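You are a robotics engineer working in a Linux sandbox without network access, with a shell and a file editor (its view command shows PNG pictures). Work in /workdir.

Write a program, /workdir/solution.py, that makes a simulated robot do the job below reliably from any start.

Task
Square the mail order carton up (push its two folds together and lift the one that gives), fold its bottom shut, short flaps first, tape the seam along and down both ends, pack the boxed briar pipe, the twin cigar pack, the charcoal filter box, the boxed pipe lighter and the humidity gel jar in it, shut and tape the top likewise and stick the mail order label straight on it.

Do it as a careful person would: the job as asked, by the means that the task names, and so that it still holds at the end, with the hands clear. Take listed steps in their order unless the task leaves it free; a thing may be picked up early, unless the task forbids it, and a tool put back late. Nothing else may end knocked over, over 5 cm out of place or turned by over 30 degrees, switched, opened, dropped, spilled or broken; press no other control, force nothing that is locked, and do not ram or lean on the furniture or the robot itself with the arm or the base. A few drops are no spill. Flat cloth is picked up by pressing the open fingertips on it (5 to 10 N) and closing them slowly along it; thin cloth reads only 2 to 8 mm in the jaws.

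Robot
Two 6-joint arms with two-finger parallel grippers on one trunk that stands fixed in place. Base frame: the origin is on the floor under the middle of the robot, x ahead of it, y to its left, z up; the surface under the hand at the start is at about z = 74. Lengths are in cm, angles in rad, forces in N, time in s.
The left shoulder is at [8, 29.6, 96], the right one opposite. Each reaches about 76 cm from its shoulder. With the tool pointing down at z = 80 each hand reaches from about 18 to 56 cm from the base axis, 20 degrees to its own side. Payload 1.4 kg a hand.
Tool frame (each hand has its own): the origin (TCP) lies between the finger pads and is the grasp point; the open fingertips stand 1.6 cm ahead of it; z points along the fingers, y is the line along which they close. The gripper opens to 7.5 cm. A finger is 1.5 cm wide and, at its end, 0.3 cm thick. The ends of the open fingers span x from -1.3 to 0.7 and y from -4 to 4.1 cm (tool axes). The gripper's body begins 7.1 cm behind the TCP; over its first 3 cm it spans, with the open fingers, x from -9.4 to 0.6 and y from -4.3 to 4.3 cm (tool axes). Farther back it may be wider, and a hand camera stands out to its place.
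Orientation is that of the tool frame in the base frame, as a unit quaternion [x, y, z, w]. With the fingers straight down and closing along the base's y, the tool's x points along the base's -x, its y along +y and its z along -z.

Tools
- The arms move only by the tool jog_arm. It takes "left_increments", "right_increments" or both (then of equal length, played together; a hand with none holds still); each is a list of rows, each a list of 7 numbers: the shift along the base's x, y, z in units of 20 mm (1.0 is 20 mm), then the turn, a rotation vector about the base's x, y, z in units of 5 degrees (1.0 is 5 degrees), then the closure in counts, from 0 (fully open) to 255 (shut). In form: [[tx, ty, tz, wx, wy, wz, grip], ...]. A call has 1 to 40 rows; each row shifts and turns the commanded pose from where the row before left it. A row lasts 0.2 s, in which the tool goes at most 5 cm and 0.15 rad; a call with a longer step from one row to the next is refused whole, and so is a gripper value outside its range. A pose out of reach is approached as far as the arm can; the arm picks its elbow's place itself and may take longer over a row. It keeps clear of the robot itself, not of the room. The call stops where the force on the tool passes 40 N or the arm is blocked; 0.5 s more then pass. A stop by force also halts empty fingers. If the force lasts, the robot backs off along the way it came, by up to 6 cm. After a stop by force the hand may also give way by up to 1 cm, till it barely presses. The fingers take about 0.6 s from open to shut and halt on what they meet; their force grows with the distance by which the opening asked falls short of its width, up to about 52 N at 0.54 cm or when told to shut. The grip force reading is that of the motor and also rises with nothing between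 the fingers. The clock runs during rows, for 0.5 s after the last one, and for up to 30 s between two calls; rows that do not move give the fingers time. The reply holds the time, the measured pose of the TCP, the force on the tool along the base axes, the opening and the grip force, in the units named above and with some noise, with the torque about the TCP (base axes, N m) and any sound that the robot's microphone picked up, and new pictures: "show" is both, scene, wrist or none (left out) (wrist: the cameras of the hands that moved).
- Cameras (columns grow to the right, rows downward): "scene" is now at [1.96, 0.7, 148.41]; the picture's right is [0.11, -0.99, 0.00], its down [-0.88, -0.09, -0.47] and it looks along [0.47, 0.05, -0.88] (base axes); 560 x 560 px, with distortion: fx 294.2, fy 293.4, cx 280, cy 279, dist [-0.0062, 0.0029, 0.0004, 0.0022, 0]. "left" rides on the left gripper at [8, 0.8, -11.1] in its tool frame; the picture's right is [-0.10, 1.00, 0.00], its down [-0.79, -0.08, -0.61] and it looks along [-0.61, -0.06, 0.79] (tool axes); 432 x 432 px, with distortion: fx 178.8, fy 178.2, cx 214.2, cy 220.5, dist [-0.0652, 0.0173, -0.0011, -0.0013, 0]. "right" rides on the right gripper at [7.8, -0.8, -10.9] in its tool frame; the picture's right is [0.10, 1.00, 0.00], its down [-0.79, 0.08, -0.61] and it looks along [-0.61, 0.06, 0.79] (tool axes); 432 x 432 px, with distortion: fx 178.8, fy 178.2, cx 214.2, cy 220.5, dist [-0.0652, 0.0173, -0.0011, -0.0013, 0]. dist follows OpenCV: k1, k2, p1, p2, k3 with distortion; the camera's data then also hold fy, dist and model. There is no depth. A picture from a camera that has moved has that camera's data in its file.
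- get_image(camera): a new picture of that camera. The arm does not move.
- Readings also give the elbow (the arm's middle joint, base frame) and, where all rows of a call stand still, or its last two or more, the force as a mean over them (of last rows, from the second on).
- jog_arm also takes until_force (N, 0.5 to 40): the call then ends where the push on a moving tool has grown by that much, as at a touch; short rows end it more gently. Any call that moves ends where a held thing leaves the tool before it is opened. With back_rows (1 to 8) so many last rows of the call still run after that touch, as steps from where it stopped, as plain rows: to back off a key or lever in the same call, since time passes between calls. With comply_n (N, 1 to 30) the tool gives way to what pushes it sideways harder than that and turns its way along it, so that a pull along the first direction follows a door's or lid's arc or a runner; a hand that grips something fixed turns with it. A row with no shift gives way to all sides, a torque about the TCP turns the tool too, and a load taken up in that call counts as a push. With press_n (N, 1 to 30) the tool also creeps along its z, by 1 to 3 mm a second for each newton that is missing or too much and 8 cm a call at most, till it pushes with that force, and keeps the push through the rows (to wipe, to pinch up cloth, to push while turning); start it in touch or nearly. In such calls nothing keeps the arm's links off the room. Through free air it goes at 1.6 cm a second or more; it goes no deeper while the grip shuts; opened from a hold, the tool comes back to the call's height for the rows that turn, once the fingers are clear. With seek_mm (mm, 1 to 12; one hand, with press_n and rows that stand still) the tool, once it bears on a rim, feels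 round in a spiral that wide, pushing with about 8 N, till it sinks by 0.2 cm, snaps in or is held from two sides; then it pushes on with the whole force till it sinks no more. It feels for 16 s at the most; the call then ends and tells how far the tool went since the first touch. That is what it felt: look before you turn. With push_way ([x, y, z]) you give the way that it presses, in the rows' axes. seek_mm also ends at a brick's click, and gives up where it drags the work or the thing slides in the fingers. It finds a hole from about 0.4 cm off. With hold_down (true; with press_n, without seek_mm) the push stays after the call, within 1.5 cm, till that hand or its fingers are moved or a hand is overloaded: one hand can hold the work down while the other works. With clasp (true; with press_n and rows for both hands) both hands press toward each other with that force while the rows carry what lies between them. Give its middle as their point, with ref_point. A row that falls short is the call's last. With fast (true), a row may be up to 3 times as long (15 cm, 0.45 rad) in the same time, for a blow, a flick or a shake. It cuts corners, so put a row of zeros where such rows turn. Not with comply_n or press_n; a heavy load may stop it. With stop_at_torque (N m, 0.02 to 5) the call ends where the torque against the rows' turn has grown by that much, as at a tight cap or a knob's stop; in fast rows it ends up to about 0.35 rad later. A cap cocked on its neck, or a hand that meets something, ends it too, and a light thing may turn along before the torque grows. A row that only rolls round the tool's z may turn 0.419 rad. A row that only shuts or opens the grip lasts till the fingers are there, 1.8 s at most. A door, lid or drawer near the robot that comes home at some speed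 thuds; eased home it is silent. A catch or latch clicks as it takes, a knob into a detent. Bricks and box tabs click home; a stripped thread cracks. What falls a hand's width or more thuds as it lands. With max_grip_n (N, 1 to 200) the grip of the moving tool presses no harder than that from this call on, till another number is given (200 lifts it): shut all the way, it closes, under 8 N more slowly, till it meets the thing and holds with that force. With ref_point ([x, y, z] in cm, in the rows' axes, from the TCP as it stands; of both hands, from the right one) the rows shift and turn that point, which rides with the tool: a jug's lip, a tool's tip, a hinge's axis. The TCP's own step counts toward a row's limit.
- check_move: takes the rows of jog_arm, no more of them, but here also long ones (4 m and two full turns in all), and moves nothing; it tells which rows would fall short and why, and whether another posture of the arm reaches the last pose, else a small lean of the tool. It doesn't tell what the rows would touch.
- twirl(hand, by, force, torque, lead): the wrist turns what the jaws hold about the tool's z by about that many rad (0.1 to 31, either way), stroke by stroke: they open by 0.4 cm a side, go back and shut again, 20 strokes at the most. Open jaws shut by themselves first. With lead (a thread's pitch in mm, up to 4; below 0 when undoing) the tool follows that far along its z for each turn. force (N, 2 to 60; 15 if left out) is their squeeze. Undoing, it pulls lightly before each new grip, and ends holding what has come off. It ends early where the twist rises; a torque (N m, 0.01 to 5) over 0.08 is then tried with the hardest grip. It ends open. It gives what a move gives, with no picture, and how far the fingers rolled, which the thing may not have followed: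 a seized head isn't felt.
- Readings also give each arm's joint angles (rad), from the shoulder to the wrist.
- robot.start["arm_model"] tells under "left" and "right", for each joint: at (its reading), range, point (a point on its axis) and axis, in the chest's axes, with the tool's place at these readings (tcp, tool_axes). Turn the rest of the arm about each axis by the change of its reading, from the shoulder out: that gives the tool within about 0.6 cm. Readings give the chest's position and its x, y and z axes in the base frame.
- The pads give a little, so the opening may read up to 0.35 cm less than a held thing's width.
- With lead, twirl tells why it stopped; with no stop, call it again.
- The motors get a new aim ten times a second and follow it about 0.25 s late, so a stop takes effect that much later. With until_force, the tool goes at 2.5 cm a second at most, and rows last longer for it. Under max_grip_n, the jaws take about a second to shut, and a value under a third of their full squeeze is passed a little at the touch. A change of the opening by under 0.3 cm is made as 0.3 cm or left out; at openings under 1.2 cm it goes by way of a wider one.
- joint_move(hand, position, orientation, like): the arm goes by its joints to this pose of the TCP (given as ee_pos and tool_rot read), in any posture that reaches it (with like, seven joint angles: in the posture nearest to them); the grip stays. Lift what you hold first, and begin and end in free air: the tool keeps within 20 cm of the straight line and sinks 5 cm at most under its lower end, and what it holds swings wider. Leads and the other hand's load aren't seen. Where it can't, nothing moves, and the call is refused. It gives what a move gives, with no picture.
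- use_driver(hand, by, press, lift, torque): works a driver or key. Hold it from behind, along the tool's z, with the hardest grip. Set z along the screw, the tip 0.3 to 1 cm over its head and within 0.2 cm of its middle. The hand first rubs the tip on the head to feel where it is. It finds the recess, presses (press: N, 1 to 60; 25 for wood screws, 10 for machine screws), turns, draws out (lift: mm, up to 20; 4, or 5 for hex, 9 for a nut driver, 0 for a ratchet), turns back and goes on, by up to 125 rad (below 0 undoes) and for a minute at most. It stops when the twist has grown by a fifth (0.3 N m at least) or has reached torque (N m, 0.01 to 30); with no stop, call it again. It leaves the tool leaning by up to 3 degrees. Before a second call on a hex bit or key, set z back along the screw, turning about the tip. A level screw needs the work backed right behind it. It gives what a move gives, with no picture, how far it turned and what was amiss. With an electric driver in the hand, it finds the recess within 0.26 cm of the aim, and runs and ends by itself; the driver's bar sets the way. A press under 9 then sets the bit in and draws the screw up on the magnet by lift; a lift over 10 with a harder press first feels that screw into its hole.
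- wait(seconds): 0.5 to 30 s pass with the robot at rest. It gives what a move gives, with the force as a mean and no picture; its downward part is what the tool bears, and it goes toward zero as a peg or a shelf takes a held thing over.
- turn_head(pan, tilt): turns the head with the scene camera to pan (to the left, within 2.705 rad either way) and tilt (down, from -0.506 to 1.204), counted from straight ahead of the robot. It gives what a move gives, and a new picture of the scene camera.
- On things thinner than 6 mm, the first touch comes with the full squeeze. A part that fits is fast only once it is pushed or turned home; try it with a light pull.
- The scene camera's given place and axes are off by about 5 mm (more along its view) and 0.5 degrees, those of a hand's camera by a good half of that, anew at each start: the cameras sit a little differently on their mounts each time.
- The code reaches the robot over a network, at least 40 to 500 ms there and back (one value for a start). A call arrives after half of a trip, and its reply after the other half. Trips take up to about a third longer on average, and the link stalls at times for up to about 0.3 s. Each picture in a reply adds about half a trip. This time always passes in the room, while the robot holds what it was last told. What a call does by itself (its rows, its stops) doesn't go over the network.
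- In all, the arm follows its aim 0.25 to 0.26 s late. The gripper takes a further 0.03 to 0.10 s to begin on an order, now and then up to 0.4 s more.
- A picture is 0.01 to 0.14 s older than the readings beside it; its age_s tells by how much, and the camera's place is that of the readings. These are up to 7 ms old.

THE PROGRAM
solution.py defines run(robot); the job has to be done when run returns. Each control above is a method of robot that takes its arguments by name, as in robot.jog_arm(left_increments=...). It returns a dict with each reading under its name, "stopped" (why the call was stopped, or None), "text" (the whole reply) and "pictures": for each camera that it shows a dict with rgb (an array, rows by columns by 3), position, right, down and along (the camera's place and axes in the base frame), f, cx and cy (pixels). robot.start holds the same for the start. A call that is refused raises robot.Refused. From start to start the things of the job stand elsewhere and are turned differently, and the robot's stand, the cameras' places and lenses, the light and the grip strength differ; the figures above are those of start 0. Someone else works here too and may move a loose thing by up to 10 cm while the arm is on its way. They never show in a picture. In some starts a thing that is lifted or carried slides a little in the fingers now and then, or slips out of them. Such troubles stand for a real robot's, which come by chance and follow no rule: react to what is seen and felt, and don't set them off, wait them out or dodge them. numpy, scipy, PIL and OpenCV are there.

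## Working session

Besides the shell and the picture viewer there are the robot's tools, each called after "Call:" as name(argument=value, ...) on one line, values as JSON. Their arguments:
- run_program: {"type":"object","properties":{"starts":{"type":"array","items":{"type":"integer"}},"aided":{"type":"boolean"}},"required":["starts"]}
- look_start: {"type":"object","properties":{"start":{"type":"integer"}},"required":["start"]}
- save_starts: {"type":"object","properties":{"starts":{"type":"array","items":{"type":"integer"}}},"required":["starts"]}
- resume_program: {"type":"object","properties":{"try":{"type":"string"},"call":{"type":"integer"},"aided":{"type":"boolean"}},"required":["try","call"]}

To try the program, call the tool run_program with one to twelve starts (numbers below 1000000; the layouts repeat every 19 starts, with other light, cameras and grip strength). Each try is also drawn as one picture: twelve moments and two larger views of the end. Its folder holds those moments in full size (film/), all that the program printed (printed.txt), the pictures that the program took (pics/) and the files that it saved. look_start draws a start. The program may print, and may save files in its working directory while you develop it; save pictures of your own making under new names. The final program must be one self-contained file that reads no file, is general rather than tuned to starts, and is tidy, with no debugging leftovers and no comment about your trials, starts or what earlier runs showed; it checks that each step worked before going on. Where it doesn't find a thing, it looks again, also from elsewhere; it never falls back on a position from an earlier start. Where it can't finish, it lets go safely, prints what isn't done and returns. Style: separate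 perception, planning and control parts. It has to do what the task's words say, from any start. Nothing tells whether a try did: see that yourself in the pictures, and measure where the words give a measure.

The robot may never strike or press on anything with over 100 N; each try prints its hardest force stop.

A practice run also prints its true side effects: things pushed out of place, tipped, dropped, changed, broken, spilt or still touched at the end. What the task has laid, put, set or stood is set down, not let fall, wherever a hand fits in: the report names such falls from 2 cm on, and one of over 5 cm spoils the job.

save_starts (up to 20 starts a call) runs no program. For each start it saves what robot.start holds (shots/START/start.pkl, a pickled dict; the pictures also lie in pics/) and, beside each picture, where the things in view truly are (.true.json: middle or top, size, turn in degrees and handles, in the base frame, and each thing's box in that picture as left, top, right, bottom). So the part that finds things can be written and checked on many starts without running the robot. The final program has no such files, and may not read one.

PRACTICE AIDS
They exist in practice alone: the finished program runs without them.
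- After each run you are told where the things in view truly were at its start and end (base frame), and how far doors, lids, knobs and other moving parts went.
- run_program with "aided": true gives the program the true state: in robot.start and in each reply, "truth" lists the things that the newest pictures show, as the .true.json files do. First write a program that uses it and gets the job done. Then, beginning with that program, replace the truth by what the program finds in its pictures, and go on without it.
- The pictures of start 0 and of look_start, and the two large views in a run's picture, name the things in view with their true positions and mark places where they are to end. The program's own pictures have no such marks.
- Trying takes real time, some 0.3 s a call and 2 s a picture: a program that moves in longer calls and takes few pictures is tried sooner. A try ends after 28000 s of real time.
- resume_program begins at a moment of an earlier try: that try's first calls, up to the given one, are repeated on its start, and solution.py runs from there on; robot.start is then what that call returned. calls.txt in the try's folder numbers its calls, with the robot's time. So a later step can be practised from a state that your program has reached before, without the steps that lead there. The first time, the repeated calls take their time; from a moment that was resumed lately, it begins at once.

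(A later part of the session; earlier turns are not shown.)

```bash
cd /workdir && cat src/60_control.py src/70_skills.py
```

```text
# ======================================================================================
# Control
# ======================================================================================

ROW_TIME, ROW_SHIFT, ROW_TURN, ROWS_PER_CALL = 0.2, 4.6, 0.14, 40
FRICTION_LAG = np.radians([0.2, 0.47, 0.36, 0.26, 0.45, 0.3])
SAG = np.radians([0.0, 0.15, -0.24, 0.08, -0.04, 0.09])
HARDEST_GRIP = 200


class Trouble(Exception):
    """A step did not work."""


def expect(condition, trouble):
    if not condition:
        raise Trouble(trouble)


@dataclass
class Cargo:
    """What a hand carries, in tool axes."""
    boxes: list = ()
    weight: float = 0.0
    centre: np.ndarray = field(default_factory=ZERO.copy)

    @classmethod
    def of(cls, boxes, aim, weight, centre):
        return cls([(box - aim.tcp) @ aim.axes for box in boxes], weight, (centre - aim.tcp) @ aim.axes)

    @property
    def balls(self):
        return np.pad(filled(self.boxes, 2.5), ((0, 0), (0, 1))) if self.boxes else ()


class Hand:
    """One soft arm: it pushes by being told to go beyond where it is meant to be."""

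    def __init__(self, name, reply):
        self.name, self.arm, self.cargo = name, Arm(name), Cargo()
        self.read(reply)
        self.aim = Aim(ZERO, DOWN, self.width)
        self.give_in()

    def read(self, reply):
        self.readings = np.array(reply[self.name + "_joint angles"], float)[[0, 1, 3, 4, 5, 6]]
        self.width = reply[self.name + "_grip_width"]
        self.read_pose = (np.array(reply[self.name + "_ee_pos"], float),
                          Rotation.from_quat(reply[self.name + "_tool_rot"]).as_matrix())

    def give_in(self):
        """Takes the measured pose as the aim, as the robot does after a stop."""
        self.aim, self.wanted = self.pose(), self.joints
        self.told, self.told_pose = self.readings, self.read_pose
        self.lag = self.trim = np.zeros(6)

    def recalibrate(self, arm):
        self.wanted = self.wanted + arm.offsets - self.arm.offsets
        self.arm = arm
        self.aim = self.pose(self.wanted)

    @property
    def joints(self):
        return self.readings + self.arm.offsets

    def pose(self, joints=None):
        tcp, axes, _, _ = self.arm.chain(self.joints if joints is None else joints)
        return Aim(tcp + axes @ self.aim.ref, axes, self.aim.opening, ref=self.aim.ref)

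    @property
    def miss(self):
        return self.pose().point - self.aim.point

    def balls(self, loaded=True):
        return self.arm.balls(self.joints, self.width, self.cargo.balls if loaded else ())

    def held_boxes(self):
        pose = self.pose()
        return [pose.tcp + box @ pose.axes.T for box in self.cargo.boxes]

    def order(self, joints, aim):
        """The joint readings to ask for, so that the arm gets to `joints` and pushes as aimed."""
        tcp, axes, _, _ = self.arm.chain(joints)
        strain = self.arm.strain(joints, aim.point, aim.force, aim.moment)
        strain = strain + self.arm.strain(joints, tcp + axes @ self.cargo.centre, self.cargo.weight * Z)
        self.lag = np.clip(self.lag + 2 * (joints - self.wanted), -FRICTION_LAG, FRICTION_LAG)
        self.trim = self.trim * np.exp(-3 * np.abs(joints - self.wanted).max())
        self.wanted, self.aim = joints, aim
        order = joints + strain + self.lag + SAG + self.trim - self.arm.offsets
        return np.clip(order, JOINT_LOW - 0.02, JOINT_HIGH + 0.02)

    def rows_needed(self, order):
        tcps, axes, _, _ = Arm(self.name).chain(np.linspace(self.told, order, 9))
        shifts, turns = norm(np.diff(tcps, axis=0)), norm(to_rotvec(axes[1:] @ axes[:-1].swapaxes(1, 2)))
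        return int(8 * max(shifts.max() / ROW_SHIFT, turns.max() / ROW_TURN)) + 1

    def rows(self, order, count):
        rows = []
        closure = int(round(255 * (1 - np.clip(self.aim.opening / WIDE, 0, 1))))
        for tcp, axes in zip(*Arm(self.name).chain(np.linspace(self.told, order, count + 1)[1:])[:2]):
            shift, turned = tcp - self.told_pose[0], np.degrees(to_rotvec(axes @ self.told_pose[1].T))
            rows.append([*(shift / 2).tolist(), *(turned / 5).tolist(), closure])
            self.told_pose = tcp, axes
        self.told = order
        return rows


class Body:
    """Moves the two arms and takes pictures."""

    def __init__(self, robot):
        self.robot = robot
        self.hands = {name: Hand(name, robot.start) for name in SIDE}
        self.left, self.right = self.hands[LEFT], self.hands[RIGHT]
        self.heard = ""

    def play(self, steps, **options):
        """Sends steps, each {hand: (joints, aim)}, as rows. It goes on where a mere flap has left the fingers."""
        rows, owners = {name: [] for name in steps[0]}, []
        for k, step in enumerate(steps):
            orders = {name: self.hands[name].order(*step[name]) for name in rows}
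            count = max(self.hands[name].rows_needed(orders[name]) for name in rows)
            owners += [k] * count
            for name in rows:
                rows[name] += self.hands[name].rows(orders[name], count)
        still = {name: (hand.wanted, hand.aim) for name, hand in self.hands.items()}
        for first in range(0, len(owners), ROWS_PER_CALL):
            increments = {name + "_increments": rows[name][first:first + ROWS_PER_CALL] for name in rows}
            stop = self.take(self.robot.jog_arm(**increments, **options))
            slip = re.search(r"row (\d+) \((left|right) hand\): the held thing left", stop)
            if slip and not self.hands[slip[2]].cargo.weight:
                return self.play([{**still, **step} for step in steps[owners[first + int(slip[1]) - 1]:]], **options)
            expect(not stop, stop)

    def take(self, reply):
        """Reads a reply and tells why the call was stopped, if it was."""
        self.heard += reply.get("heard") or ""
        stop = reply["stopped"] or "a pose was out of reach" * ("out of reach" in reply["text"])
        for hand in self.hands.values():
            hand.read(reply)
            if stop:
                hand.give_in()
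        return stop

    def move(self, left=None, right=None, speed=10.0, hold=0, **options):
        """Takes the hands in step through their aims, on straight lines."""
        ways = {name: way if isinstance(way, list) else [way] for name, way in ((LEFT, left), (RIGHT, right)) if way}
        starts = {name: self.hands[name].aim for name in ways}
        steps = []
        for k in range(max(map(len, ways.values()))):
            ends = {name: way[min(k, len(way) - 1)] for name, way in ways.items()}
            time = max(starts[name].time_to(ends[name], speed) for name in ways)
            for part in np.linspace(0, 1, int(time / ROW_TIME) + 2)[1:]:
                aims = {name: starts[name].toward(ends[name], part) for name in ways}
                steps.append({name: (self.hands[name].arm.reach(aim), aim) for name, aim in aims.items()})
            starts = ends
        self.play(steps + steps[-1:] * hold, **options)

    def swing(self, routes, opening=None, pace=1.0):
        """Takes hands through postures, {hand: [joints]}, on straight lines of their joints."""
        paths = {name: np.array([self.hands[name].wanted, *route]) for name, route in routes.items()}
        lengths = {name: np.cumsum(np.r_[0, np.abs(np.diff(path, axis=0)).max(1) + 1e-6]) for name, path in paths.items()}
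        count = int(max(length[-1] for length in lengths.values()) / (0.09 * pace)) + 1
        steps = []
        for part in np.cumsum(np.r_[0.25, 0.6, np.ones(count), 0.6, 0.25]) / (count + 1.7):
            step = {}
            for name, path in paths.items():
                joints = np.array([np.interp(part * lengths[name][-1], lengths[name], angles) for angles in path.T])
                aim = self.hands[name].pose(joints)
                step[name] = joints, aim if opening is None else aim.but(opening=opening)
            steps.append(step)
        self.play(steps)

    def settle(self, *names):
        """Takes out what friction has left between the aims and the measured poses."""
        for name in names:
            hand = self.hands[name]
            hand.trim = hand.trim + np.clip(hand.wanted - hand.joints, -0.015, 0.015)
        self.move(**{name: self.hands[name].aim for name in names})

    def grip(self, name, opening=SHUT, force=HARDEST_GRIP):
        """Shuts or opens the fingers and gives their opening."""
        self.move(**{name: self.hands[name].aim.but(opening=opening)}, hold=4, max_grip_n=force)
        return self.hands[name].width

    def turn_head(self, pan, tilt):
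        self.robot.turn_head(pan=pan, tilt=tilt)

    def picture(self, camera):
        """A view in which all that the robot itself covers is marked as hidden."""
        view = View(self.robot.get_image(camera=camera)["pictures"][camera])
        for hand in self.hands.values():
            centres, radii = hand.balls(loaded=False)
            view = view.without_balls(centres, 1.15 * radii + 0.7)
        return view.without([PLATE], 3) if camera == "scene" else view


# ======================================================================================
# Skills: looking, travelling and carrying
# ======================================================================================

CARTON = "carton"
HOME = {LEFT: np.array([-0.3, -0.61, 1.93, 0.89, 1.38, -0.14]), RIGHT: np.array([-0.96, -0.61, 1.93, 0.89, 1.38, -0.14])}
GAZES = [(-0.15, 1.0, {}), (-0.6, 1.1, {RIGHT: 1.5}), (0.3, 0.95, {LEFT: -0.66})]
CALIBRATION_POSTURES = np.array([[-0.08, 0.28, 1.31, 1.38, 1.25, 1.16], [0.21, -0.26, 2.37, 0.56, 1.78, 0.77],
                                 [0.62, -0.07, 1.6, 1.4, 1.98, 0.37], [0.62, -0.26, 2.16, 1.09, 1.83, -1.2]])
GOODS_GRIP, GOODS_WEIGHT, CARTON_WEIGHT, HANDLE_WIDTH = 14, 0.6, 1.1, 2.2


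class Worker:
    def __init__(self, robot):
        self.body, self.world = Body(robot), World()

    @property
    def arms(self):
        return {name: hand.arm for name, hand in self.body.hands.items()}

    def other(self, hand):
        return self.body.right if hand == LEFT else self.body.left

    def sight(self, hand):
        return Sight(hand, self.body.picture(hand), self.body.hands[hand].readings)

    def look(self, *hands):
        """Views of the scene camera and of the given hands' cameras."""
        errors = self.world.errors
        return [corrected(self.body.picture("scene"), errors["scene"])] + [self.sight(hand).corrected(errors[hand]) for hand in hands]

    def find(self, *names):
        """Searches with the hands parked; for what is missing, again with the head and the arms turned."""
        missing = self.world.survey(*self.look(), names)
        if not missing:
            return
        parked = [hand for hand in SIDE if self.is_parked(hand)]
        for pan, tilt, turns in GAZES[1:] + GAZES[:1]:
            self.body.turn_head(pan, tilt)
            if parked:
                self.body.swing({hand: [HOME[hand] + turns.get(hand, 0) * np.eye(6)[0]] for hand in parked})
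            missing = missing and self.world.survey(*self.look(), missing)
        expect(not set(missing) - {LEAFLET}, "not found: " + ", ".join(missing))

    def get_ready(self):
        self.body.swing({hand: [HOME[hand]] for hand in SIDE})
        self.body.turn_head(*GAZES[0][:2])
        self.find(*SHAPES)
        scene, before, sights = self.body.picture("scene"), dict(self.world.places), []
        for posture in CALIBRATION_POSTURES:
            self.body.swing({hand: [posture] for hand in SIDE})
            sights += [self.sight(hand) for hand in SIDE]
        self.body.swing({hand: [HOME[hand]] for hand in SIDE})
        self.find(*SHAPES)
        marks = {name: before[name] for name in (FLAT, PIPE, FILTERS, LIGHTER, JAR)
                 if norm(before[name].at() - self.world.places[name].at()) < 0.6}
        errors = calibrate(scene, sights, marks) if FLAT in marks else None
        expect(errors, "the cameras could not be calibrated")
        self.world.errors = errors
        for name, hand in self.body.hands.items():
            hand.recalibrate(calibrated_arm(name, errors[name]))
        self.find(*SHAPES)

    def see_carton(self, loose=1.0):
        """Looks with the scene camera and, failing that, with the hands' cameras too."""
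        held = [box for hand in self.body.hands.values() for box in hand.held_boxes()]
        return any(self.world.follow_carton([view.without(held, 4) for view in self.look(*hands)], loose) for hands in ((), SIDE))

    def find_carton(self, loose=1.0):
        self.park(*SIDE)
        expect(self.see_carton(loose), "the carton is not as it was left")

    def go(self, name, goal, opening=None):
        hand = self.body.hands[name]
        route = plan_route(hand.arm, hand.wanted, goal, max(hand.width, opening or 0), hand.cargo.balls,
                           self.world.obstacles(carton=True), self.other(name).balls())
        if route is None:
            raise Trouble(f"the {name} arm finds no free way")
        self.body.swing({name: route}, opening, 0.6 if hand.cargo.weight else 1.0)

    def travel(self, hand, aim):
        self.go(hand, self.arms[hand].reach(aim), aim.opening)

    def is_parked(self, hand):
        return np.allclose(self.body.hands[hand].wanted, HOME[hand], atol=0.15)

    def park(self, *hands):
        for hand in hands:
            if not self.is_parked(hand):
                self.go(hand, HOME[hand])

    def rate(self, gesture, place, thing=CARTON):
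        handled = self.world.boards if thing == CARTON else self.world.places[thing].put(SHAPES[thing].bounds) * (thing == FEEDER)
        return gesture.rate(self.arms[gesture.hand], place, self.world.obstacles((thing,), thing != CARTON),
                            handled, self.other(gesture.hand).balls())

    def choose(self, gesture, place, thing=CARTON):
        costs = self.rate(gesture, place, thing)
        if costs.min() > HOPELESS:
            raise Trouble(f"the {gesture.hand} hand cannot get at the {thing}")
        return costs.argmin()

    def approach(self, thing, where, *gestures):
        """Takes the hands to the start of the gestures, looks again, and follows a thing that has been moved.

        where() gives the gestures' frame. Gives the gestures' ways.
        """
        hands = [gesture.hand for gesture in gestures]
        for _ in range(3):
            place = where()
            styles = [self.choose(gesture, place, thing) for gesture in gestures]
            for gesture, style in zip(gestures, styles):
                self.travel(gesture.hand, gesture.way(style, place)[gesture.rated[0]][0])
            if thing == CARTON:
                self.see_carton()
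            elif not self.world.confirm(self.look(*hands), thing):
                self.park(*hands)
                self.find(thing)
                continue
            if where().is_near(place, 2.5, 10):
                return [gesture.way(style, where()) for gesture, style in zip(gestures, styles)]
        raise Trouble(f"the {thing} is not where it was seen")

    def pick(self, name, gesture):
        """Lifts a good or the gun, and gives the style in which it is held."""
        hand = self.body.hands[gesture.hand]
        way, = self.approach(name, lambda: self.world.places[name], gesture)
        above, grip = way["enter"]
        self.body.move(**{hand.name: [above, grip]}, speed=7)
        self.body.settle(hand.name)
        self.body.grip(hand.name, force=HARDEST_GRIP if name == GUN else GOODS_GRIP)
        self.expect_hold(hand, name)
        place = self.world.places.pop(name)
        weight, centre = (GUN_WEIGHT, GUN_CENTRE) if name == GUN else (GOODS_WEIGHT, ZERO)
        hand.cargo = Cargo.of(place.put(SHAPES[name].bounds), grip, weight, place.at(*centre))
        self.body.move(**{hand.name: above.but(opening=SHUT)}, speed=7)
        self.expect_hold(hand, name)
        return way.style

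    @staticmethod
    def expect_hold(hand, name):
        expect(abs(hand.width - (HANDLE_WIDTH if name == GUN else SHAPES[name].size[1])) < 0.9, f"the {name} is not in the fingers")

    def put(self, name, hand, aims):
        """Lowers what a hand holds through the aims until it bears on its rest, and lets go."""
        hand, rest = self.body.hands[hand], aims[-1]
        self.expect_hold(hand, name)
        down = [aim.but(opening=SHUT) for aim in (*aims[:-1], rest.moved(Z))]
        self.body.move(**{hand.name: down}, speed=7)
        self.body.settle(hand.name)
        self.body.move(**{hand.name: rest.but(opening=SHUT, force=-2 * Z)}, speed=3)
        hand.cargo = Cargo()
        self.body.move(**{hand.name: rest.but(opening=SHUT, force=-Z)}, hold=2)
        self.body.grip(hand.name, rest.opening)
        self.body.move(**{hand.name: aims[::-1]}, speed=7)

    def shift(self, name, gesture, spot):
        aims = gesture.way(self.pick(name, gesture), spot)["enter"]
        self.travel(gesture.hand, aims[0].but(opening=SHUT))
        self.put(name, gesture.hand, aims)
        self.world.places[name] = spot

    def let_go(self):
        """Eases all pushes, opens the fingers and backs the hands off."""
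        hands = self.body.hands
        for hand in hands.values():
            hand.cargo = Cargo()
        self.body.move(**{name: hand.pose() for name, hand in hands.items()}, hold=3)
        self.body.move(**{name: hand.aim.but(opening=min(hand.width + 2, WIDE)) for name, hand in hands.items()}, hold=4)
        self.body.move(**{name: hand.aim.backed(5) for name, hand in hands.items()}, speed=5)
        self.park(*SIDE)
```

```bash
cd /workdir && cat src/80_job.py
```

```text
# ======================================================================================
# The job
# ======================================================================================

class Job(Worker):
    def __init__(self, robot):
        super().__init__(robot)
        self.layout = self.gun_rest = None
        self.used = set()

    def steps(self):
        step = functools.partial
        return [("look round", self.get_ready), ("make room", self.make_room),
                ("square the carton up", self.square_up),
                ("fold the bottom shut", self.fold_bottom), ("tape the bottom", step(self.tape, BOTTOM)),
                ("turn the carton over", self.turn_over),
                *((f"pack the {name}", step(self.pack, name)) for name in SLOTS),
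                ("fold the top shut", self.fold_top), ("tape the top", step(self.tape, TOP)),
                ("stick the label on", self.stick_label), ("put the tape gun back", self.return_gun)]

    def attempt(self, step):
        """Tries a step up to three times; after trouble it lets go and looks what is where."""
        for last in (False, False, True):
            try:
                return step()
            except Trouble as trouble:
                print(f"Trouble: {trouble}.")
                self.let_go()
                if last:
                    raise
                self.find(*(name for name in SHAPES if name not in self.world.places and name not in self.used))

    def rim(self):
        return self.world.carton.rim

    def note(self, **changes):
        self.world.carton = self.world.carton.but(**changes)

    def make_room(self):
        self.layout = self.layout or Layout(self.world, self.arms)
        for name in sorted(GOODS, key=lambda name: norm(self.world.places[name].at() - self.arms[LEFT].shoulder)):
            for _ in range(5):
                if self.layout.lies_well(name):
                    break
                plan = self.layout.plan_staging(name)
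                if plan:
                    self.shift(name, *plan)
                else:
                    self.draw_nearer(name)
                self.park(*SIDE)
                if self.world.places[name].z == TABLE_Z:
                    self.find(name)

    def draw_nearer(self, name):
        gesture, toward = self.layout.plan_rake(name)
        way, = self.approach(name, lambda: replace(self.world.places[name], yaw=toward.yaw), gesture)
        self.body.move(**{gesture.hand: way["enter"]}, speed=6)
        self.body.settle(gesture.hand)
        self.body.move(**{gesture.hand: way["draw"] + way["leave"]}, speed=5)

    def square_up(self):
        def span():
            return norm(self.body.left.pose().point - self.body.right.pose().point)

        place = self.layout.opening
        left, right = self.approach(FLAT, lambda: self.world.places[FLAT], *(
            push_fold(hand).only("enter", "land", costs=self.rate(push_fold(hand).only("carry", "open"), place, FLAT)) for hand in SIDE))
        self.body.move(left["enter"] + left["land"], right["enter"] + right["land"], speed=5)
        expect(span() > LENGTH + WIDTH - 1.5, "the fingers have slid over the folds")
        self.body.move(left.gliding("carry", place), right.gliding("carry", place), speed=5)
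        left, right, self.world.places[FLAT] = left.at(place), right.at(place), place
        for push_left, push_right in zip(left["push"], right["push"]):
            self.body.move(left["carry"] + [push_left], right["carry"] + [push_right], hold=3)
            self.body.move(left["crack"], right["crack"], speed=6, hold=2)
            if span() < LENGTH + WIDTH - 1.7:
                break
        else:
            self.body.move(left["land"][::-1], right["land"][::-1], speed=5)
            raise Trouble("the folds did not give")
        self.body.move(left["open"], right["open"], speed=7, hold=10)
        opened = span()
        self.body.move(left["leave"], right["leave"], speed=6)
        self.world.carton = Carton(self.world.places.pop(FLAT), lying=True, shear=OPENED_SHEAR)
        self.used.add(FLAT)
        self.find_carton(loose=15)
        expect(opened < 29 and self.world.carton.shear > 30, "the carton has not opened")

    def stand_up(self, end):
        """Swings the lying carton up by a flap, which the right hand keeps hold of."""
        carton, target, hand = self.world.carton, self.layout.setting[end], self.body.right
        lift, _, ahead = flap_lift(carton)
        costs = hold_far_flap().rate(hand.arm, standing(target, end).rim, self.world.obstacles())
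        start, = self.approach(CARTON, lambda: flap_lift(self.world.carton)[1], lift.only(costs=costs))
        self.body.move(right=start["enter"], speed=6)
        self.body.move(right=start["hook"], speed=4, hold=3)
        self.body.move(right=start["raise"], speed=6, hold=3)
        expect(0.1 < hand.width < 1, "the flap is not in the fingers")
        parts = np.linspace(0, 1, len(start["swing"]))
        ways = [start.at(start.place.toward(target.sub(ahead), part)) for part in parts]
        middle = target.sub(WIDTH / 2 * (1 - sind(carton.shear)), WIDTH / 2 * cosd(carton.shear))
        hand.cargo = Cargo.of([], ways[-1]["set"][-1], CARTON_WEIGHT, middle.at(up=carton.height - WALL / 2))
        self.body.move(right=[way["swing"][k] for k, way in enumerate(ways)], speed=8)
        hand.cargo = Cargo()
        self.body.move(right=ways[-1]["set"], speed=5)
        for _ in range(3):
            leaning = target.local(target.at() + hand.miss)[0]
            if abs(leaning) > 0.35:
                self.body.move(right=hand.aim.moved(target.at(2.5 * leaning) - target.at()), speed=5)
                middle = middle.sub(2.5 * leaning)
        self.note(place=middle, lying=False)
        expect(self.see_carton(loose=8 if end == BOTTOM else 1), "the carton does not stand")
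        return hold_far_flap().way(start.style, self.rim())

    def release(self, hand, way):
        self.body.grip(hand, way["leave"][0].opening)
        self.body.move(**{hand: way["leave"]}, speed=7)

    def glide(self, hand, way, place):
        """Draws the carton to another place by the flap that a hand holds."""
        rim = replace(place, z=way.place.z)
        aims = way.gliding("rest", rim)
        self.body.move(**{hand: [aim.but(force=2.5 * Z) for aim in aims] + aims[-1:]}, speed=6)
        self.note(place=place)
        return way.at(rim)

    def fold_bottom(self):
        self.fold(BOTTOM, self.stand_up(BOTTOM))

    def fold_top(self):
        costs = hold_far_flap().only("rest").rate(self.arms[RIGHT], standing(self.layout.folding[TOP], TOP).rim, self.world.obstacles())
        holding, = self.approach(CARTON, self.rim, hold_far_flap().only("enter", costs=costs))
        self.body.move(right=holding["enter"], speed=6)
        expect(0.1 < self.body.grip(RIGHT) < 1, "the far flap is not in the fingers")
        self.fold(TOP, holding)

    def fold(self, end, holding):
        """Folds one end shut, beginning with the far flap in the right hand."""
        bend = 0.53 * DEEPEST_FOLD[end]
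        self.fold_flap(fold_short_flap(LEFT, DEEPEST_FOLD[end], min(self.world.carton.shear, 90)))
        self.note(shear=88, upper=(0, 0, 0, bend))
        holding = self.glide(RIGHT, holding, self.layout.folding[end])
        expect(self.see_carton(), "the carton is not square")
        pinch = self.pinch_near_flap()
        self.release(RIGHT, holding)
        self.fold_flap(fold_short_flap(RIGHT, DEEPEST_FOLD[end]))
        self.note(upper=(0, bend, 0, bend))
        self.fold_long_flaps(pinch, end)

    def push_against_hold(self, hand, aims, **options):
        """Moves a hand, while the other one, which holds the carton, takes up its push."""
        holder = self.other(hand)
        self.body.move(**{hand: aims, holder.name: [holder.aim.but(force=holder.aim.force * Z - aim.force * (0.8, 0.8, 0))
                                                    for aim in aims]}, **options)

    def fold_flap(self, gesture):
        """Goes on as the flap gives, and pushes harder where it rubs."""
        hand, holder = self.body.hands[gesture.hand], self.other(gesture.hand)
        way, = self.approach(CARTON, self.rim, gesture)
        self.body.move(**{hand.name: way["enter"]}, speed=7)
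        for aim in way["fold"]:
            for more in (0, 3, 6):
                self.push_against_hold(hand.name, [aim.but(force=aim.force + more * unit(aim.force))], speed=5)
                lag = (holder.miss * (1, 1, 0) - hand.miss) @ unit(aim.force)
                if lag < 1.2:
                    break
            if lag > 3:
                break
        self.push_against_hold(hand.name, way["leave"] if lag < 3 else way["leave"][-1:])
        expect(lag < 2, "a flap did not fold")

    def pinch_near_flap(self):
        pinch, = self.approach(CARTON, self.rim, pinch_near_flap())
        self.body.move(pinch["enter"], speed=6)
        expect(0.1 < self.body.grip(LEFT) < 1, "the near flap is not in the fingers")
        return pinch

    def fold_long_flaps(self, pinch, end):
        """Folds them over the short ones, and takes the carton by the near one to where it is taped."""
        bridge, = self.approach(CARTON, self.rim, bridge_short_flaps())
        self.body.move(right=bridge["enter"] + bridge["press"], speed=5)
        self.body.move(pinch["half"], speed=5)
        expect(norm(self.body.left.miss) < 2.5, "the near flap did not fold")
        self.body.move(right=bridge["leave"], speed=8)
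        self.body.move(pinch["fold"], speed=5)
        self.note(upper=(72, 86, 0, 86))
        self.fold_flap(draw_far_flap())
        self.note(upper=(72, 86, 44, 86))
        self.park(RIGHT)
        self.body.move(pinch["rest"], speed=5)
        self.note(upper=(40, 86, 44, 86))
        self.release(LEFT, self.glide(LEFT, pinch, self.layout.taping[end]))
        self.find_carton()
        expect(min(self.world.carton.upper) > 25, "the long flaps are not folded")

    def tape(self, end):
        self.find(GUN)
        self.gun_rest = self.gun_rest or self.world.places[GUN]
        if self.rate(take_gun(True), self.world.places[GUN], GUN).min() > 0.6:
            plan = self.layout.plan_gun_turn()
            expect(plan, "there is no room to turn the tape gun")
            self.shift(GUN, *plan)
        gun, run = self.world.places[GUN], run_tape(gun_grip())
        self.pick(GUN, take_gun(True))
        press, = self.approach(CARTON, self.rim, press_for_taping(self.arms, self.rim()))
        self.body.move(press["enter"], speed=6)
        for aim in press["press"]:
            self.body.move(aim, speed=3)
            if self.body.left.miss[2] > 1.2:
                self.body.move([aim.moved(press.place.at(left=slide) - press.place.at()) for slide in (2.5, -2.5, 0)], speed=4)
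        expect(abs(self.body.left.miss[2]) < 1.5, "the long flaps are not held shut")
        self.note(upper=CLOSED)
        way, = self.approach(CARTON, self.rim, run.only("enter"))
        self.body.heard = ""
        self.body.move(right=way["enter"], speed=6)
        for part in ("first wall", "first edge", "first half"):
            self.body.move(right=way[part], speed=4)
        self.body.move(press["back"])
        self.see_carton()
        way = run.way(way.style, self.rim())
        for part in ("second half", "second edge", "second wall", "cut", "leave"):
            self.body.move(right=way[part], speed=4)
        heard = self.body.heard
        aims = take_gun(True).way(0, gun)["enter"]
        self.body.move(press["leave"])
        self.park(LEFT)
        self.travel(RIGHT, aims[0].but(opening=SHUT))
        self.put(GUN, RIGHT, aims)
        self.world.places[GUN] = gun
        self.find_carton()
        expect("snap" in heard, "the tape was not cut")

    def turn_over(self):
        left, right = self.approach(CARTON, lambda: self.world.carton.place, *(
            tongs(hand).only("enter", costs=tongs(hand).only("lower").rate(self.arms[hand], self.layout.lying)) for hand in SIDE))
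        self.body.move(left["enter"] + left["lift"], right["enter"] + right["lift"], speed=6)
        left, right = (tongs(hand).way(way.style, self.layout.lying) for hand, way in zip(SIDE, (left, right)))
        self.body.move(left["lower"], right["lower"], speed=6)
        self.body.move(left["leave"], right["leave"], speed=6)
        self.world.carton = Carton(self.layout.lying, lying=True, lower=CLOSED)
        self.find_carton()
        self.release(RIGHT, self.stand_up(TOP))
        self.find_carton()

    def pack(self, name):
        gesture, turns = packing_grasp(name, self.arms[LEFT], self.world.carton)
        style = self.pick(name, gesture)
        way, = self.approach(CARTON, lambda: self.world.carton.place.sub(*SLOTS[name]).sub(yaw=turns[style]),
                             gesture.in_style(style).only("carry"))
        self.put(name, LEFT, way["set"])
        self.used.add(name)
        self.find_carton()

    def stick_label(self):
        def spot():
            return self.rim().sub(*LABEL_SPOT)

        self.find(FEEDER)
        gesture = carry_label().only("enter", "peel", costs=self.rate(carry_label().only("lay", "rub"), spot()))
        way, = self.approach(FEEDER, lambda: self.world.places[FEEDER].sub(up=FEEDER_HEIGHT), gesture)
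        self.body.move(right=way["enter"], speed=5)
        self.body.settle(RIGHT)
        self.body.grip(RIGHT)
        self.body.move(right=way["peel"], speed=4)
        way, = self.approach(CARTON, spot, gesture.in_style(way.style).only("lay"))
        self.body.move(right=way["lay"], speed=4)
        self.body.settle(RIGHT)
        for aim in way["pin"]:
            self.body.move(right=aim, speed=3, hold=1)
        self.body.move(right=way["rub"] + way["leave"], speed=5)
        self.find_carton()

    def return_gun(self):
        self.find(GUN)
        if not self.world.places[GUN].is_near(self.gun_rest, 3, 20):
            self.shift(GUN, take_gun(False).only(costs=self.rate(take_gun(False), self.gun_rest, GUN)), self.gun_rest)
        self.park(*SIDE)


def run(robot):
    job = Job(robot)
    steps = job.steps()
    for done, (_, step) in enumerate(steps):
        try:
            job.attempt(step)
        except Trouble as trouble:
            print(f"Stopped: {trouble}. Not done: {'; '.join(name for name, _ in steps[done:])}.")
            return
    print("The carton is packed, taped and labelled.")
```

```bash
cd /workdir && cat src/45_gestures.py
```

```text
# ======================================================================================
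# Planning: gestures
# ======================================================================================

PINCH_DEPTH, PINCH_ASIDE, PINCH_UPRIGHT = 1.3, -3.0, 92
PINCH_STYLES = {"dip": (20, 28, 35, 40), "skew": (-35, -45, -25, -55, -63)}
ROLLER = np.array([14.15, -5.1, 2.9])
GUN_CENTRE, GUN_WEIGHT = np.array([2.7, 0.2, 2.9]), 4.0
SLOTS = {CIGARS: (3.0, -4.0, 90, 0.7), PIPE: (-2.8, -4.0, 90, 0.7), JAR: (3.0, -8.2, 90, 3.3),
         FILTERS: (3.0, -1.4, 90, 3.3), LIGHTER: (-2.8, -2.0, 90, 4.5)}
LABEL_SPOT = (4.25, 0.0, -90, 0.3)


def on_flap(inward, half, bend, radius):
    """A point on a flap whose hinge lies `half` from the rim's middle, and the way to push it."""
    return (radius * (sind(bend) * inward + cosd(bend) * Z) - half * inward), cosd(bend) * inward - sind(bend) * Z


@functools.lru_cache(maxsize=None)
def push_fold(hand):
    """Shut fingertips on the creases of the lying carton's folds. The right fold is the one that gives and rises."""
    side = SIDE[hand]

    def build(lean, flip, tilt):
        stop = np.array([0, LENGTH / 2 + 0.2, 0.25 + 0.6 * abs(sind(lean))])
        upright = rot_y(-lean) @ DOWN @ rot_z(flip)

        def aim(angle, push=0.0):
            below = np.interp(angle, (12, 30), (-0.3, 1.0))
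            fold = rot_x(-angle) @ (0, -WIDTH - 0.25, -0.3) + (0, -LENGTH / 2, stop[2] - below)
            if hand == LEFT:
                return Aim(stop, rot_x(-tilt) @ upright, force=push * unit(fold - stop) * Y - (3 + push / 8) * Z)
            axes = rot_x(np.interp(angle, (15, 40, 85, 120), (tilt, 12, 12, 32))) @ upright
            return Aim(fold, axes, force=np.interp(angle, (0, 8, 30, 50), (-1, 1, 1, 0)) * Z - push * unit(fold - stop))

        start, end = aim(0).relaxed(), aim(66).relaxed()
        return {"enter": [start.moved(side * 1.5 * Y + 5 * Z), start.moved(side * 0.8 * Y + Z)],
                "land": [aim(0).moved(side * 0.6 * Y), aim(0, 4), aim(0, 11)],
                "carry": [aim(8, 11).but(force=aim(8, 11).force * (1, 1, hand == RIGHT))],
                "push": [aim(10, push) for push in (19, 25, 31)],
                "crack": [aim(15, 14), aim(22, 11), aim(30, 8), aim(40, 6)],
                "open": [aim(60, 5), aim(80, 4.5), aim(95, 4), aim(108, 3.5)],
                "leave": [aim(90, 1), aim(78).relaxed(), end, end.moved(side * 2 * Y + 0.7 * Z),
                          end.moved((0, 4, 4) if hand == LEFT else (0, -8, 0.7))]}

    gesture = Gesture(hand, build, lean=(0, 15, -15, 30, -30, 42), flip=(0, 180), tilt=(45, 38) if hand == LEFT else (35, 25, 45))
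    return gesture.only(costs=gesture.costs + [abs(style["lean"]) / 100 for style in gesture.styles])


def pinch_axes(dip, skew):
    return rot_y(dip) @ frame(X, -Y) @ rot_y(skew)


def lift_flap(back, height):
    """Pinches the upper flap of the lying carton and swings it up about the edge that lies `back` from the middle."""
    def build(dip, skew):
        def aim(angle, opening=SHUT, lift=0.0):
            point = rot_y(angle) @ (PINCH_DEPTH + 0.8 * (angle <= dip) - FLAP - WALL / 2 - back, PINCH_ASIDE, height) + (back, 0, lift)
            return Aim(point, pinch_axes(np.interp(angle, (dip, 90), (dip, PINCH_UPRIGHT)), skew), opening, ref=ZERO)

        mouth = aim(0, WIDE, 0.02 * dip)
        loose = max(1.3, 0.3 + 2.6 * np.tan(np.radians(dip - 6)))
        return {"enter": [mouth.moved(rot_y(dip) @ (-6, 0, 0)), mouth], "hook": [aim(4, loose)],
                "raise": [aim(dip - 14, loose), aim(dip - 8), aim(dip)],
                "swing": [aim(angle, lift=4.5) for angle in np.linspace(dip, 90, 7)], "set": [aim(90, lift=2).moved(-X), aim(90)]}

    return Gesture(RIGHT, build, **PINCH_STYLES).only("enter", "raise")


@functools.lru_cache(maxsize=None)
def hold_far_flap():
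    """Where lift_flap ends, in the frame of the standing carton's rim."""
    def build(dip, skew):
        hold = Aim(np.array([WIDTH / 2 + 0.2, PINCH_ASIDE, FLAP - PINCH_DEPTH]), pinch_axes(PINCH_UPRIGHT, skew), ref=ZERO)
        rest = hold.but(axes=pinch_axes(83, skew)).moved(-0.8 * X)
        above = rest.but(opening=4.0).moved((0, -2, 5))
        return {"enter": [above, hold.but(opening=4.0)], "hold": [hold], "rest": [rest], "leave": [above]}

    return Gesture(RIGHT, build, **PINCH_STYLES).only("hold")


def fold_short_flap(hand, deepest, shear=90):
    """Folds a short flap far in, as it springs half of the way back.

    Open fingers square the walls until the flap is between them; near the held wall they shear them least.
    """
    inward, squaring = -SIDE[hand] * Y, hand == LEFT
    aside = WIDTH * np.array([(1 - sind(shear)) / 4, 0.5 * cosd(shear), 0])

    def build(lean, twist):
        def aim(bend, push=0.0, radius=7.1, opening=SHUT):
            tilt, early = np.interp(bend, (80, 135), (40, 18)), squaring * np.interp(bend, (50, 100), (1, 0))
            point, way = on_flap(inward, LENGTH / 2 + 0.2, bend, radius)
            axes = rot_z(twist - 3 * early) @ rot_y(lean * (early - 1)) @ frame(sind(tilt) * inward - cosd(tilt) * Z, -inward)
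            return Aim(point + 3.5 * early * X - 0.4 * Z - 0.5 * way, axes, opening * squaring, push * way, TIP - 0.5 * X)

        return {"enter": [aim(-20, 0, radius, WIDE).moved(aside) for radius in (12, 7.2)],
                "fold": [aim(bend, 4.0 if bend else 3.0, opening=WIDE * (bend < 45))
                         for bend in (0, 20, 38, 58, 80, (80 + deepest) / 2, deepest)],
                "leave": [aim(deepest - 25, 1), aim(70), aim(30, 0, 11)]}

    return Gesture(hand, build, lean=(8, 16, 24), twist=(0,) if squaring else (0, -15, -30, 15))


@functools.lru_cache(maxsize=None)
def pinch_near_flap():
    """Holds the near long flap by its left end; the fold's moment comes with a push that keeps the carton down."""
    def build(skew):
        def aim(bend, opening=SHUT, out=0.0, down=0.0):
            point = on_flap(X, WIDTH / 2 + 0.15, bend, 6.3)[0] + (LENGTH / 2 - 1.3 + out) * Y
            axes = rot_y(bend) @ frame(-Z, Y) @ rot_y(skew)
            return Aim(point, axes, opening, -down * Z, ZERO, -down * point[0] / 100 * Y)

        return {"enter": [aim(0, 5.7, 6), aim(0, 5.7)], "half": [aim(bend, down=5) for bend in (20, 40, 55)],
                "fold": [aim(72, down=5)], "rest": [aim(56, down=2), aim(41)], "leave": [aim(41, 3.1, 6)]}

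    return Gesture(LEFT, build, skew=(-70, -76, -62))


@functools.lru_cache(maxsize=None)
def bridge_short_flaps():
    """The fingertips hold the left short flap down and the hand's camera the right one."""
    def build(slew):
        def aim(height, push=0.0):
            axes = rot_z(slew) @ frame(sind(56) * Y - cosd(56) * Z, -Z)
            tip = Aim(np.array([5.3 + 0.09 * slew, 7.4, height]), axes, ref=TIP + 0.6 * X)
            return tip.about(np.array([5.2, 0, -4.5])).but(force=-push * Z)

        return {"enter": [aim(12), aim(6)], "press": [aim(2, 6), aim(0, 9)], "leave": [aim(4), aim(12)]}

    return Gesture(RIGHT, build, slew=(-10, -4))


@functools.lru_cache(maxsize=None)
def draw_far_flap():
    """The outer face of the shut fingers draws the far long flap toward the robot."""
    def build(skew, along):
        def aim(bend, push, tilt, depth, gap=0.0):
            way = rot_y(-max(tilt + 10, bend - 12)) @ -X
            point = on_flap(-X, WIDTH / 2 + 0.15, bend, FLAP)[0] + along * Y - gap * way
            return Aim(point, pinch_axes(90 - tilt, skew), SHUT, push * way, TIP + (-0.3, 0.3 + 0.27 * depth, -depth))

        start = aim(-5, 0, 35, 3, gap=2)
        return {"enter": [start.moved(4 * Z), start],
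                "fold": [aim(10, 7, 35, 2.6), aim(28, 9, 35, 2), *(aim(bend, 9, 30, 1.4) for bend in (45, 60, 73, 86))],
                "leave": [aim(60, 2, 30, 1.4), aim(40, 0, 30, 1.5, gap=2.5)]}

    return Gesture(RIGHT, build, skew=(0, -15, -30), along=(-5, -7.5))


@functools.lru_cache(maxsize=None)
def press_long_flaps():
    """The fingers' slanted backs hold both long flaps shut, and later the carton against the tape gun.

    They slide along the seam as they sink, so that the flaps' edges do not catch on them.
    """
    def build(lean, slew):
        def axes(tilt):
            return rot_z(slew) @ rot_x(-lean) @ frame(-sind(tilt) * X - cosd(tilt) * Z, Z)

        def across(ahead, left, height, push=0.0):
            tilt = np.interp(height, (2, 5), (31, 40))
            return Aim(np.array([ahead, left, height]), axes(tilt), SHUT, -push * Z, np.array([-1.9, 0, 0.5]))

        def behind(left, height, push=0.0):
            return Aim(np.array([6.3, left, height]), axes(34), SHUT, -push * Z)

        return {"enter": [across(-3.6, 2, 11.5), across(-3.6, 2, 8)],
                "press": [across(-3.8, 4, 5.3, 6), across(-4, 5.7, 3.2, 13), across(-3.3, 6.5, 1, 18), across(-2.6, 6.5, 0.5, 20)],
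                "back": [across(-2.6, 6.5, 0.7), across(-2, 6.5, 3.5), behind(3, 3.5), behind(2, 0.7), behind(2, 0.6, 20)],
                "leave": [behind(2, 0.8), behind(5, 6)]}

    return Gesture(LEFT, build, lean=(20, 12, 28), slew=(0, -10, 10))


def gun_grip(dip=10, flip=180):
    """The fingers round the handle of the gun that lies on its side, in the gun's frame."""
    return Aim(np.array([-6.0, -1.65, 2.3]), rot_y(-dip) @ DOWN @ rot_z(flip), ref=ZERO)


@functools.lru_cache(maxsize=None)
def take_gun(for_taping):
    def build(dip):
        grip = gun_grip(dip, 180 * for_taping).but(opening=6.5)
        return {"enter": [grip.moved(7 * Z), grip]}

    return Gesture(RIGHT, build, dip=(10,) if for_taping else (30, 20, 40, 8, -8))


def run_tape(grip):
    """The gun's roller goes up the right wall, along the seam and down the left wall, where a tilt cuts."""
    def aim(left, height, pitch, inward=0.0, down=0.0):
        gun = rot_x(pitch) @ np.c_[-Y, Z, -X]
        return Aim(np.array([0, left, height]), gun @ grip.axes, SHUT, inward * Y - down * Z, (ROLLER - grip.tcp) @ grip.axes)

    def build():
        wall, top, low = LENGTH / 2 + BOARD + 1.15, 1.4, -6.3
        return {"enter": [aim(-wall - 3.5, -1, 90), aim(-wall - 2.5, low, 90)],
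                "first wall": [aim(-wall, low, 90), aim(-wall, low, 90, 7), aim(-wall, -3, 90, 7, -1), aim(-wall, -1, 90, 6, -1)],
                "first edge": [aim(-wall, -0.6, 90, 1, -1), aim(-wall - 0.2, top + 1.2, 90), aim(-11.7, top + 1.2, 90)],
                "first half": [aim(-11.5, top, 90, 0, 8), aim(-3, top, 80, 1, 9)],
                "second half": [aim(2, top, 70, 1, 9), aim(8, top, 50, 1, 9), aim(11.7, top, 40, 0.7, 9)],
                "second edge": [aim(11.9, top, 38, 0, 1), aim(wall + 0.8, top, 38), aim(wall + 0.8, -2.2, 38)],
                "second wall": [aim(wall, -2.6, 38, -6, 1), aim(wall, low, 38, -7, 1)],
                "cut": [aim(wall, low, 50, -6), aim(wall, low, 62, -5)],
                "leave": [aim(wall, low, 52), aim(wall + 3, low + 1.5, 48), aim(wall + 3, 3, 48)]}

    points = (filled(SHAPES[GUN].bounds, 6.0) - grip.tcp) @ grip.axes
    return Gesture(RIGHT, build, np.c_[points, np.zeros(len(points))])


@functools.lru_cache(maxsize=None)
def tongs(hand):
    """A fingertip on each end wall lifts the carton off its middle, so that it swings onto its side."""
    side = SIDE[hand]

    def build(lean, flip, twist):
        def aim(ahead, height, push=0.0, gap=0.0):
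            point = np.array([ahead, side * (LENGTH / 2 + BOARD + 0.25 + gap), height])
            axes = rot_x(-side * 27) @ rot_y(-lean) @ DOWN @ rot_z(flip + twist)
            return Aim(point, axes, SHUT, push * (0.06 * Z - side * Y))

        return {"enter": [aim(-5.5, 21, gap=3), aim(-5.5, 14, gap=2)],
                "lift": [aim(-5.5, 14), aim(-5.5, 14, 10), aim(-5.5, 21.5, 10)],
                "lower": [aim(-6.5, 21.5, 10), aim(-6.5, 18, 10), aim(-3, 17, 10), aim(0.4, 14.6, 10)],
                "leave": [aim(0.4, 14.4), aim(0.4, 14.6, gap=2), aim(0.4, 20, gap=4)]}

    return Gesture(hand, build, lean=(0, 15, -15, 30, 42), flip=(0, 180), twist=(0, 18, -18))


@functools.lru_cache(maxsize=None)
def grasp(hand, name, level=True):
    """Takes a good across its width. Unless `level`, the jaws may lean, which reaches farther."""
    length, width, height = SHAPES[name].size

    def build(tilt, shift, roll, yaw):
        low = max(0.5 + 0.9 * abs(sind(tilt)) + 3.5 * abs(sind(roll)), height - 2.8)
        aim = Aim(np.array([0, 0, low]), rot_z(yaw) @ rot_x(roll) @ rot_y(tilt) @ DOWN, width + 2.0).about(0.6 * Z)
        aim = aim.but(point=np.array([shift, 0, aim.point[2]]))
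        depth = WALL + FLAP + 2 - SLOTS[name][3]
        return {"enter": [aim.moved(5.5 * Z), aim], "carry": [aim.but(opening=SHUT).moved(depth * Z)],
                "set": [aim.but(opening=width + 0.9).moved(up * Z) for up in np.linspace(depth, 0, 5)]}

    gesture = Gesture(hand, build, tilt=(0, 10, -10, 20, -20, 30, -30, 42, -42),
                      shift=(0, 2, -2, 4, -4) if length > 10 else (0,),
                      roll=(0,) if level or name == JAR else (0, 10, -10, 18, -18),
                      yaw=range(0, 360, 30 if name == JAR else 180))
    return gesture.only(costs=np.array([abs(s["tilt"]) / 200 + abs(s["shift"]) / 25 + abs(s["roll"]) / 40 for s in gesture.styles]))


def rake(hand, depth, height):
    """Shut fingers reach over a good that lies too far off, and draw it nearer."""
    def build(tilt, flip):
        axes = rot_y(-tilt) @ DOWN @ rot_z(flip)
        start = Aim(np.array([depth + 1.2 + 1.3 * np.tan(np.radians(tilt + 15)), 0, height - 1.1]), axes)
        return {"enter": [start.moved(4 * Z - 3 * X), start.moved(2 * Z), start], "draw": [start.moved(-8 * X)],
                "leave": [start.moved(5 * Z - 7 * X)]}

    return Gesture(hand, build, tilt=(25, 35, 45, 52), flip=(90, -90))


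def label_axes(dip, skew):
    return rot_y(dip) @ rot_z(skew) @ frame(X, -Y)


@functools.lru_cache(maxsize=None)
def carry_label():
    """Peels the label off by its free end and lays it down; told in the frame of the label's middle.

    Its glue holds on to the lower finger, so the upper finger pins it down while the jaws open.
    """
    def build(skew):
        def aim(ahead, height, dip, opening=SHUT):
            return Aim(np.array([ahead - 3.6, 0, height]), label_axes(dip, skew), opening)

        def pin(ahead, opening, push=8.0, height=0.3):
            return aim(ahead, height, 93, opening).but(ref=TIP - opening / 2 * Y, force=-push * Z)

        return {"enter": [aim(-4, 2.5, 30, 3.7), aim(0, 0.2, 30, 3.7)],
                "peel": [aim(ahead, height, 35) for ahead, height in ((0.7, 2.3), (1.8, 4.3), (3, 6.3), (4, 8.3), (5, 11.3))],
                "lay": [aim(0, 8, 25), aim(0.4, 4, 33), aim(0, 1.6, 33)],
                "pin": [aim(0.3, 1.2, 65), pin(0.6, SHUT, 0, 1.0), pin(1.8, 1.4, 0, 1.0), pin(1.8, 1.4), pin(3, 4), pin(4, WIDE)],
                "rub": [pin(8.8, WIDE), pin(-1.8, WIDE), pin(-1.8, WIDE, 0)], "leave": [pin(-1.8, WIDE, 0, 4)]}

    return Gesture(RIGHT, build, skew=(25, 12, 0, 38, -15))
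```

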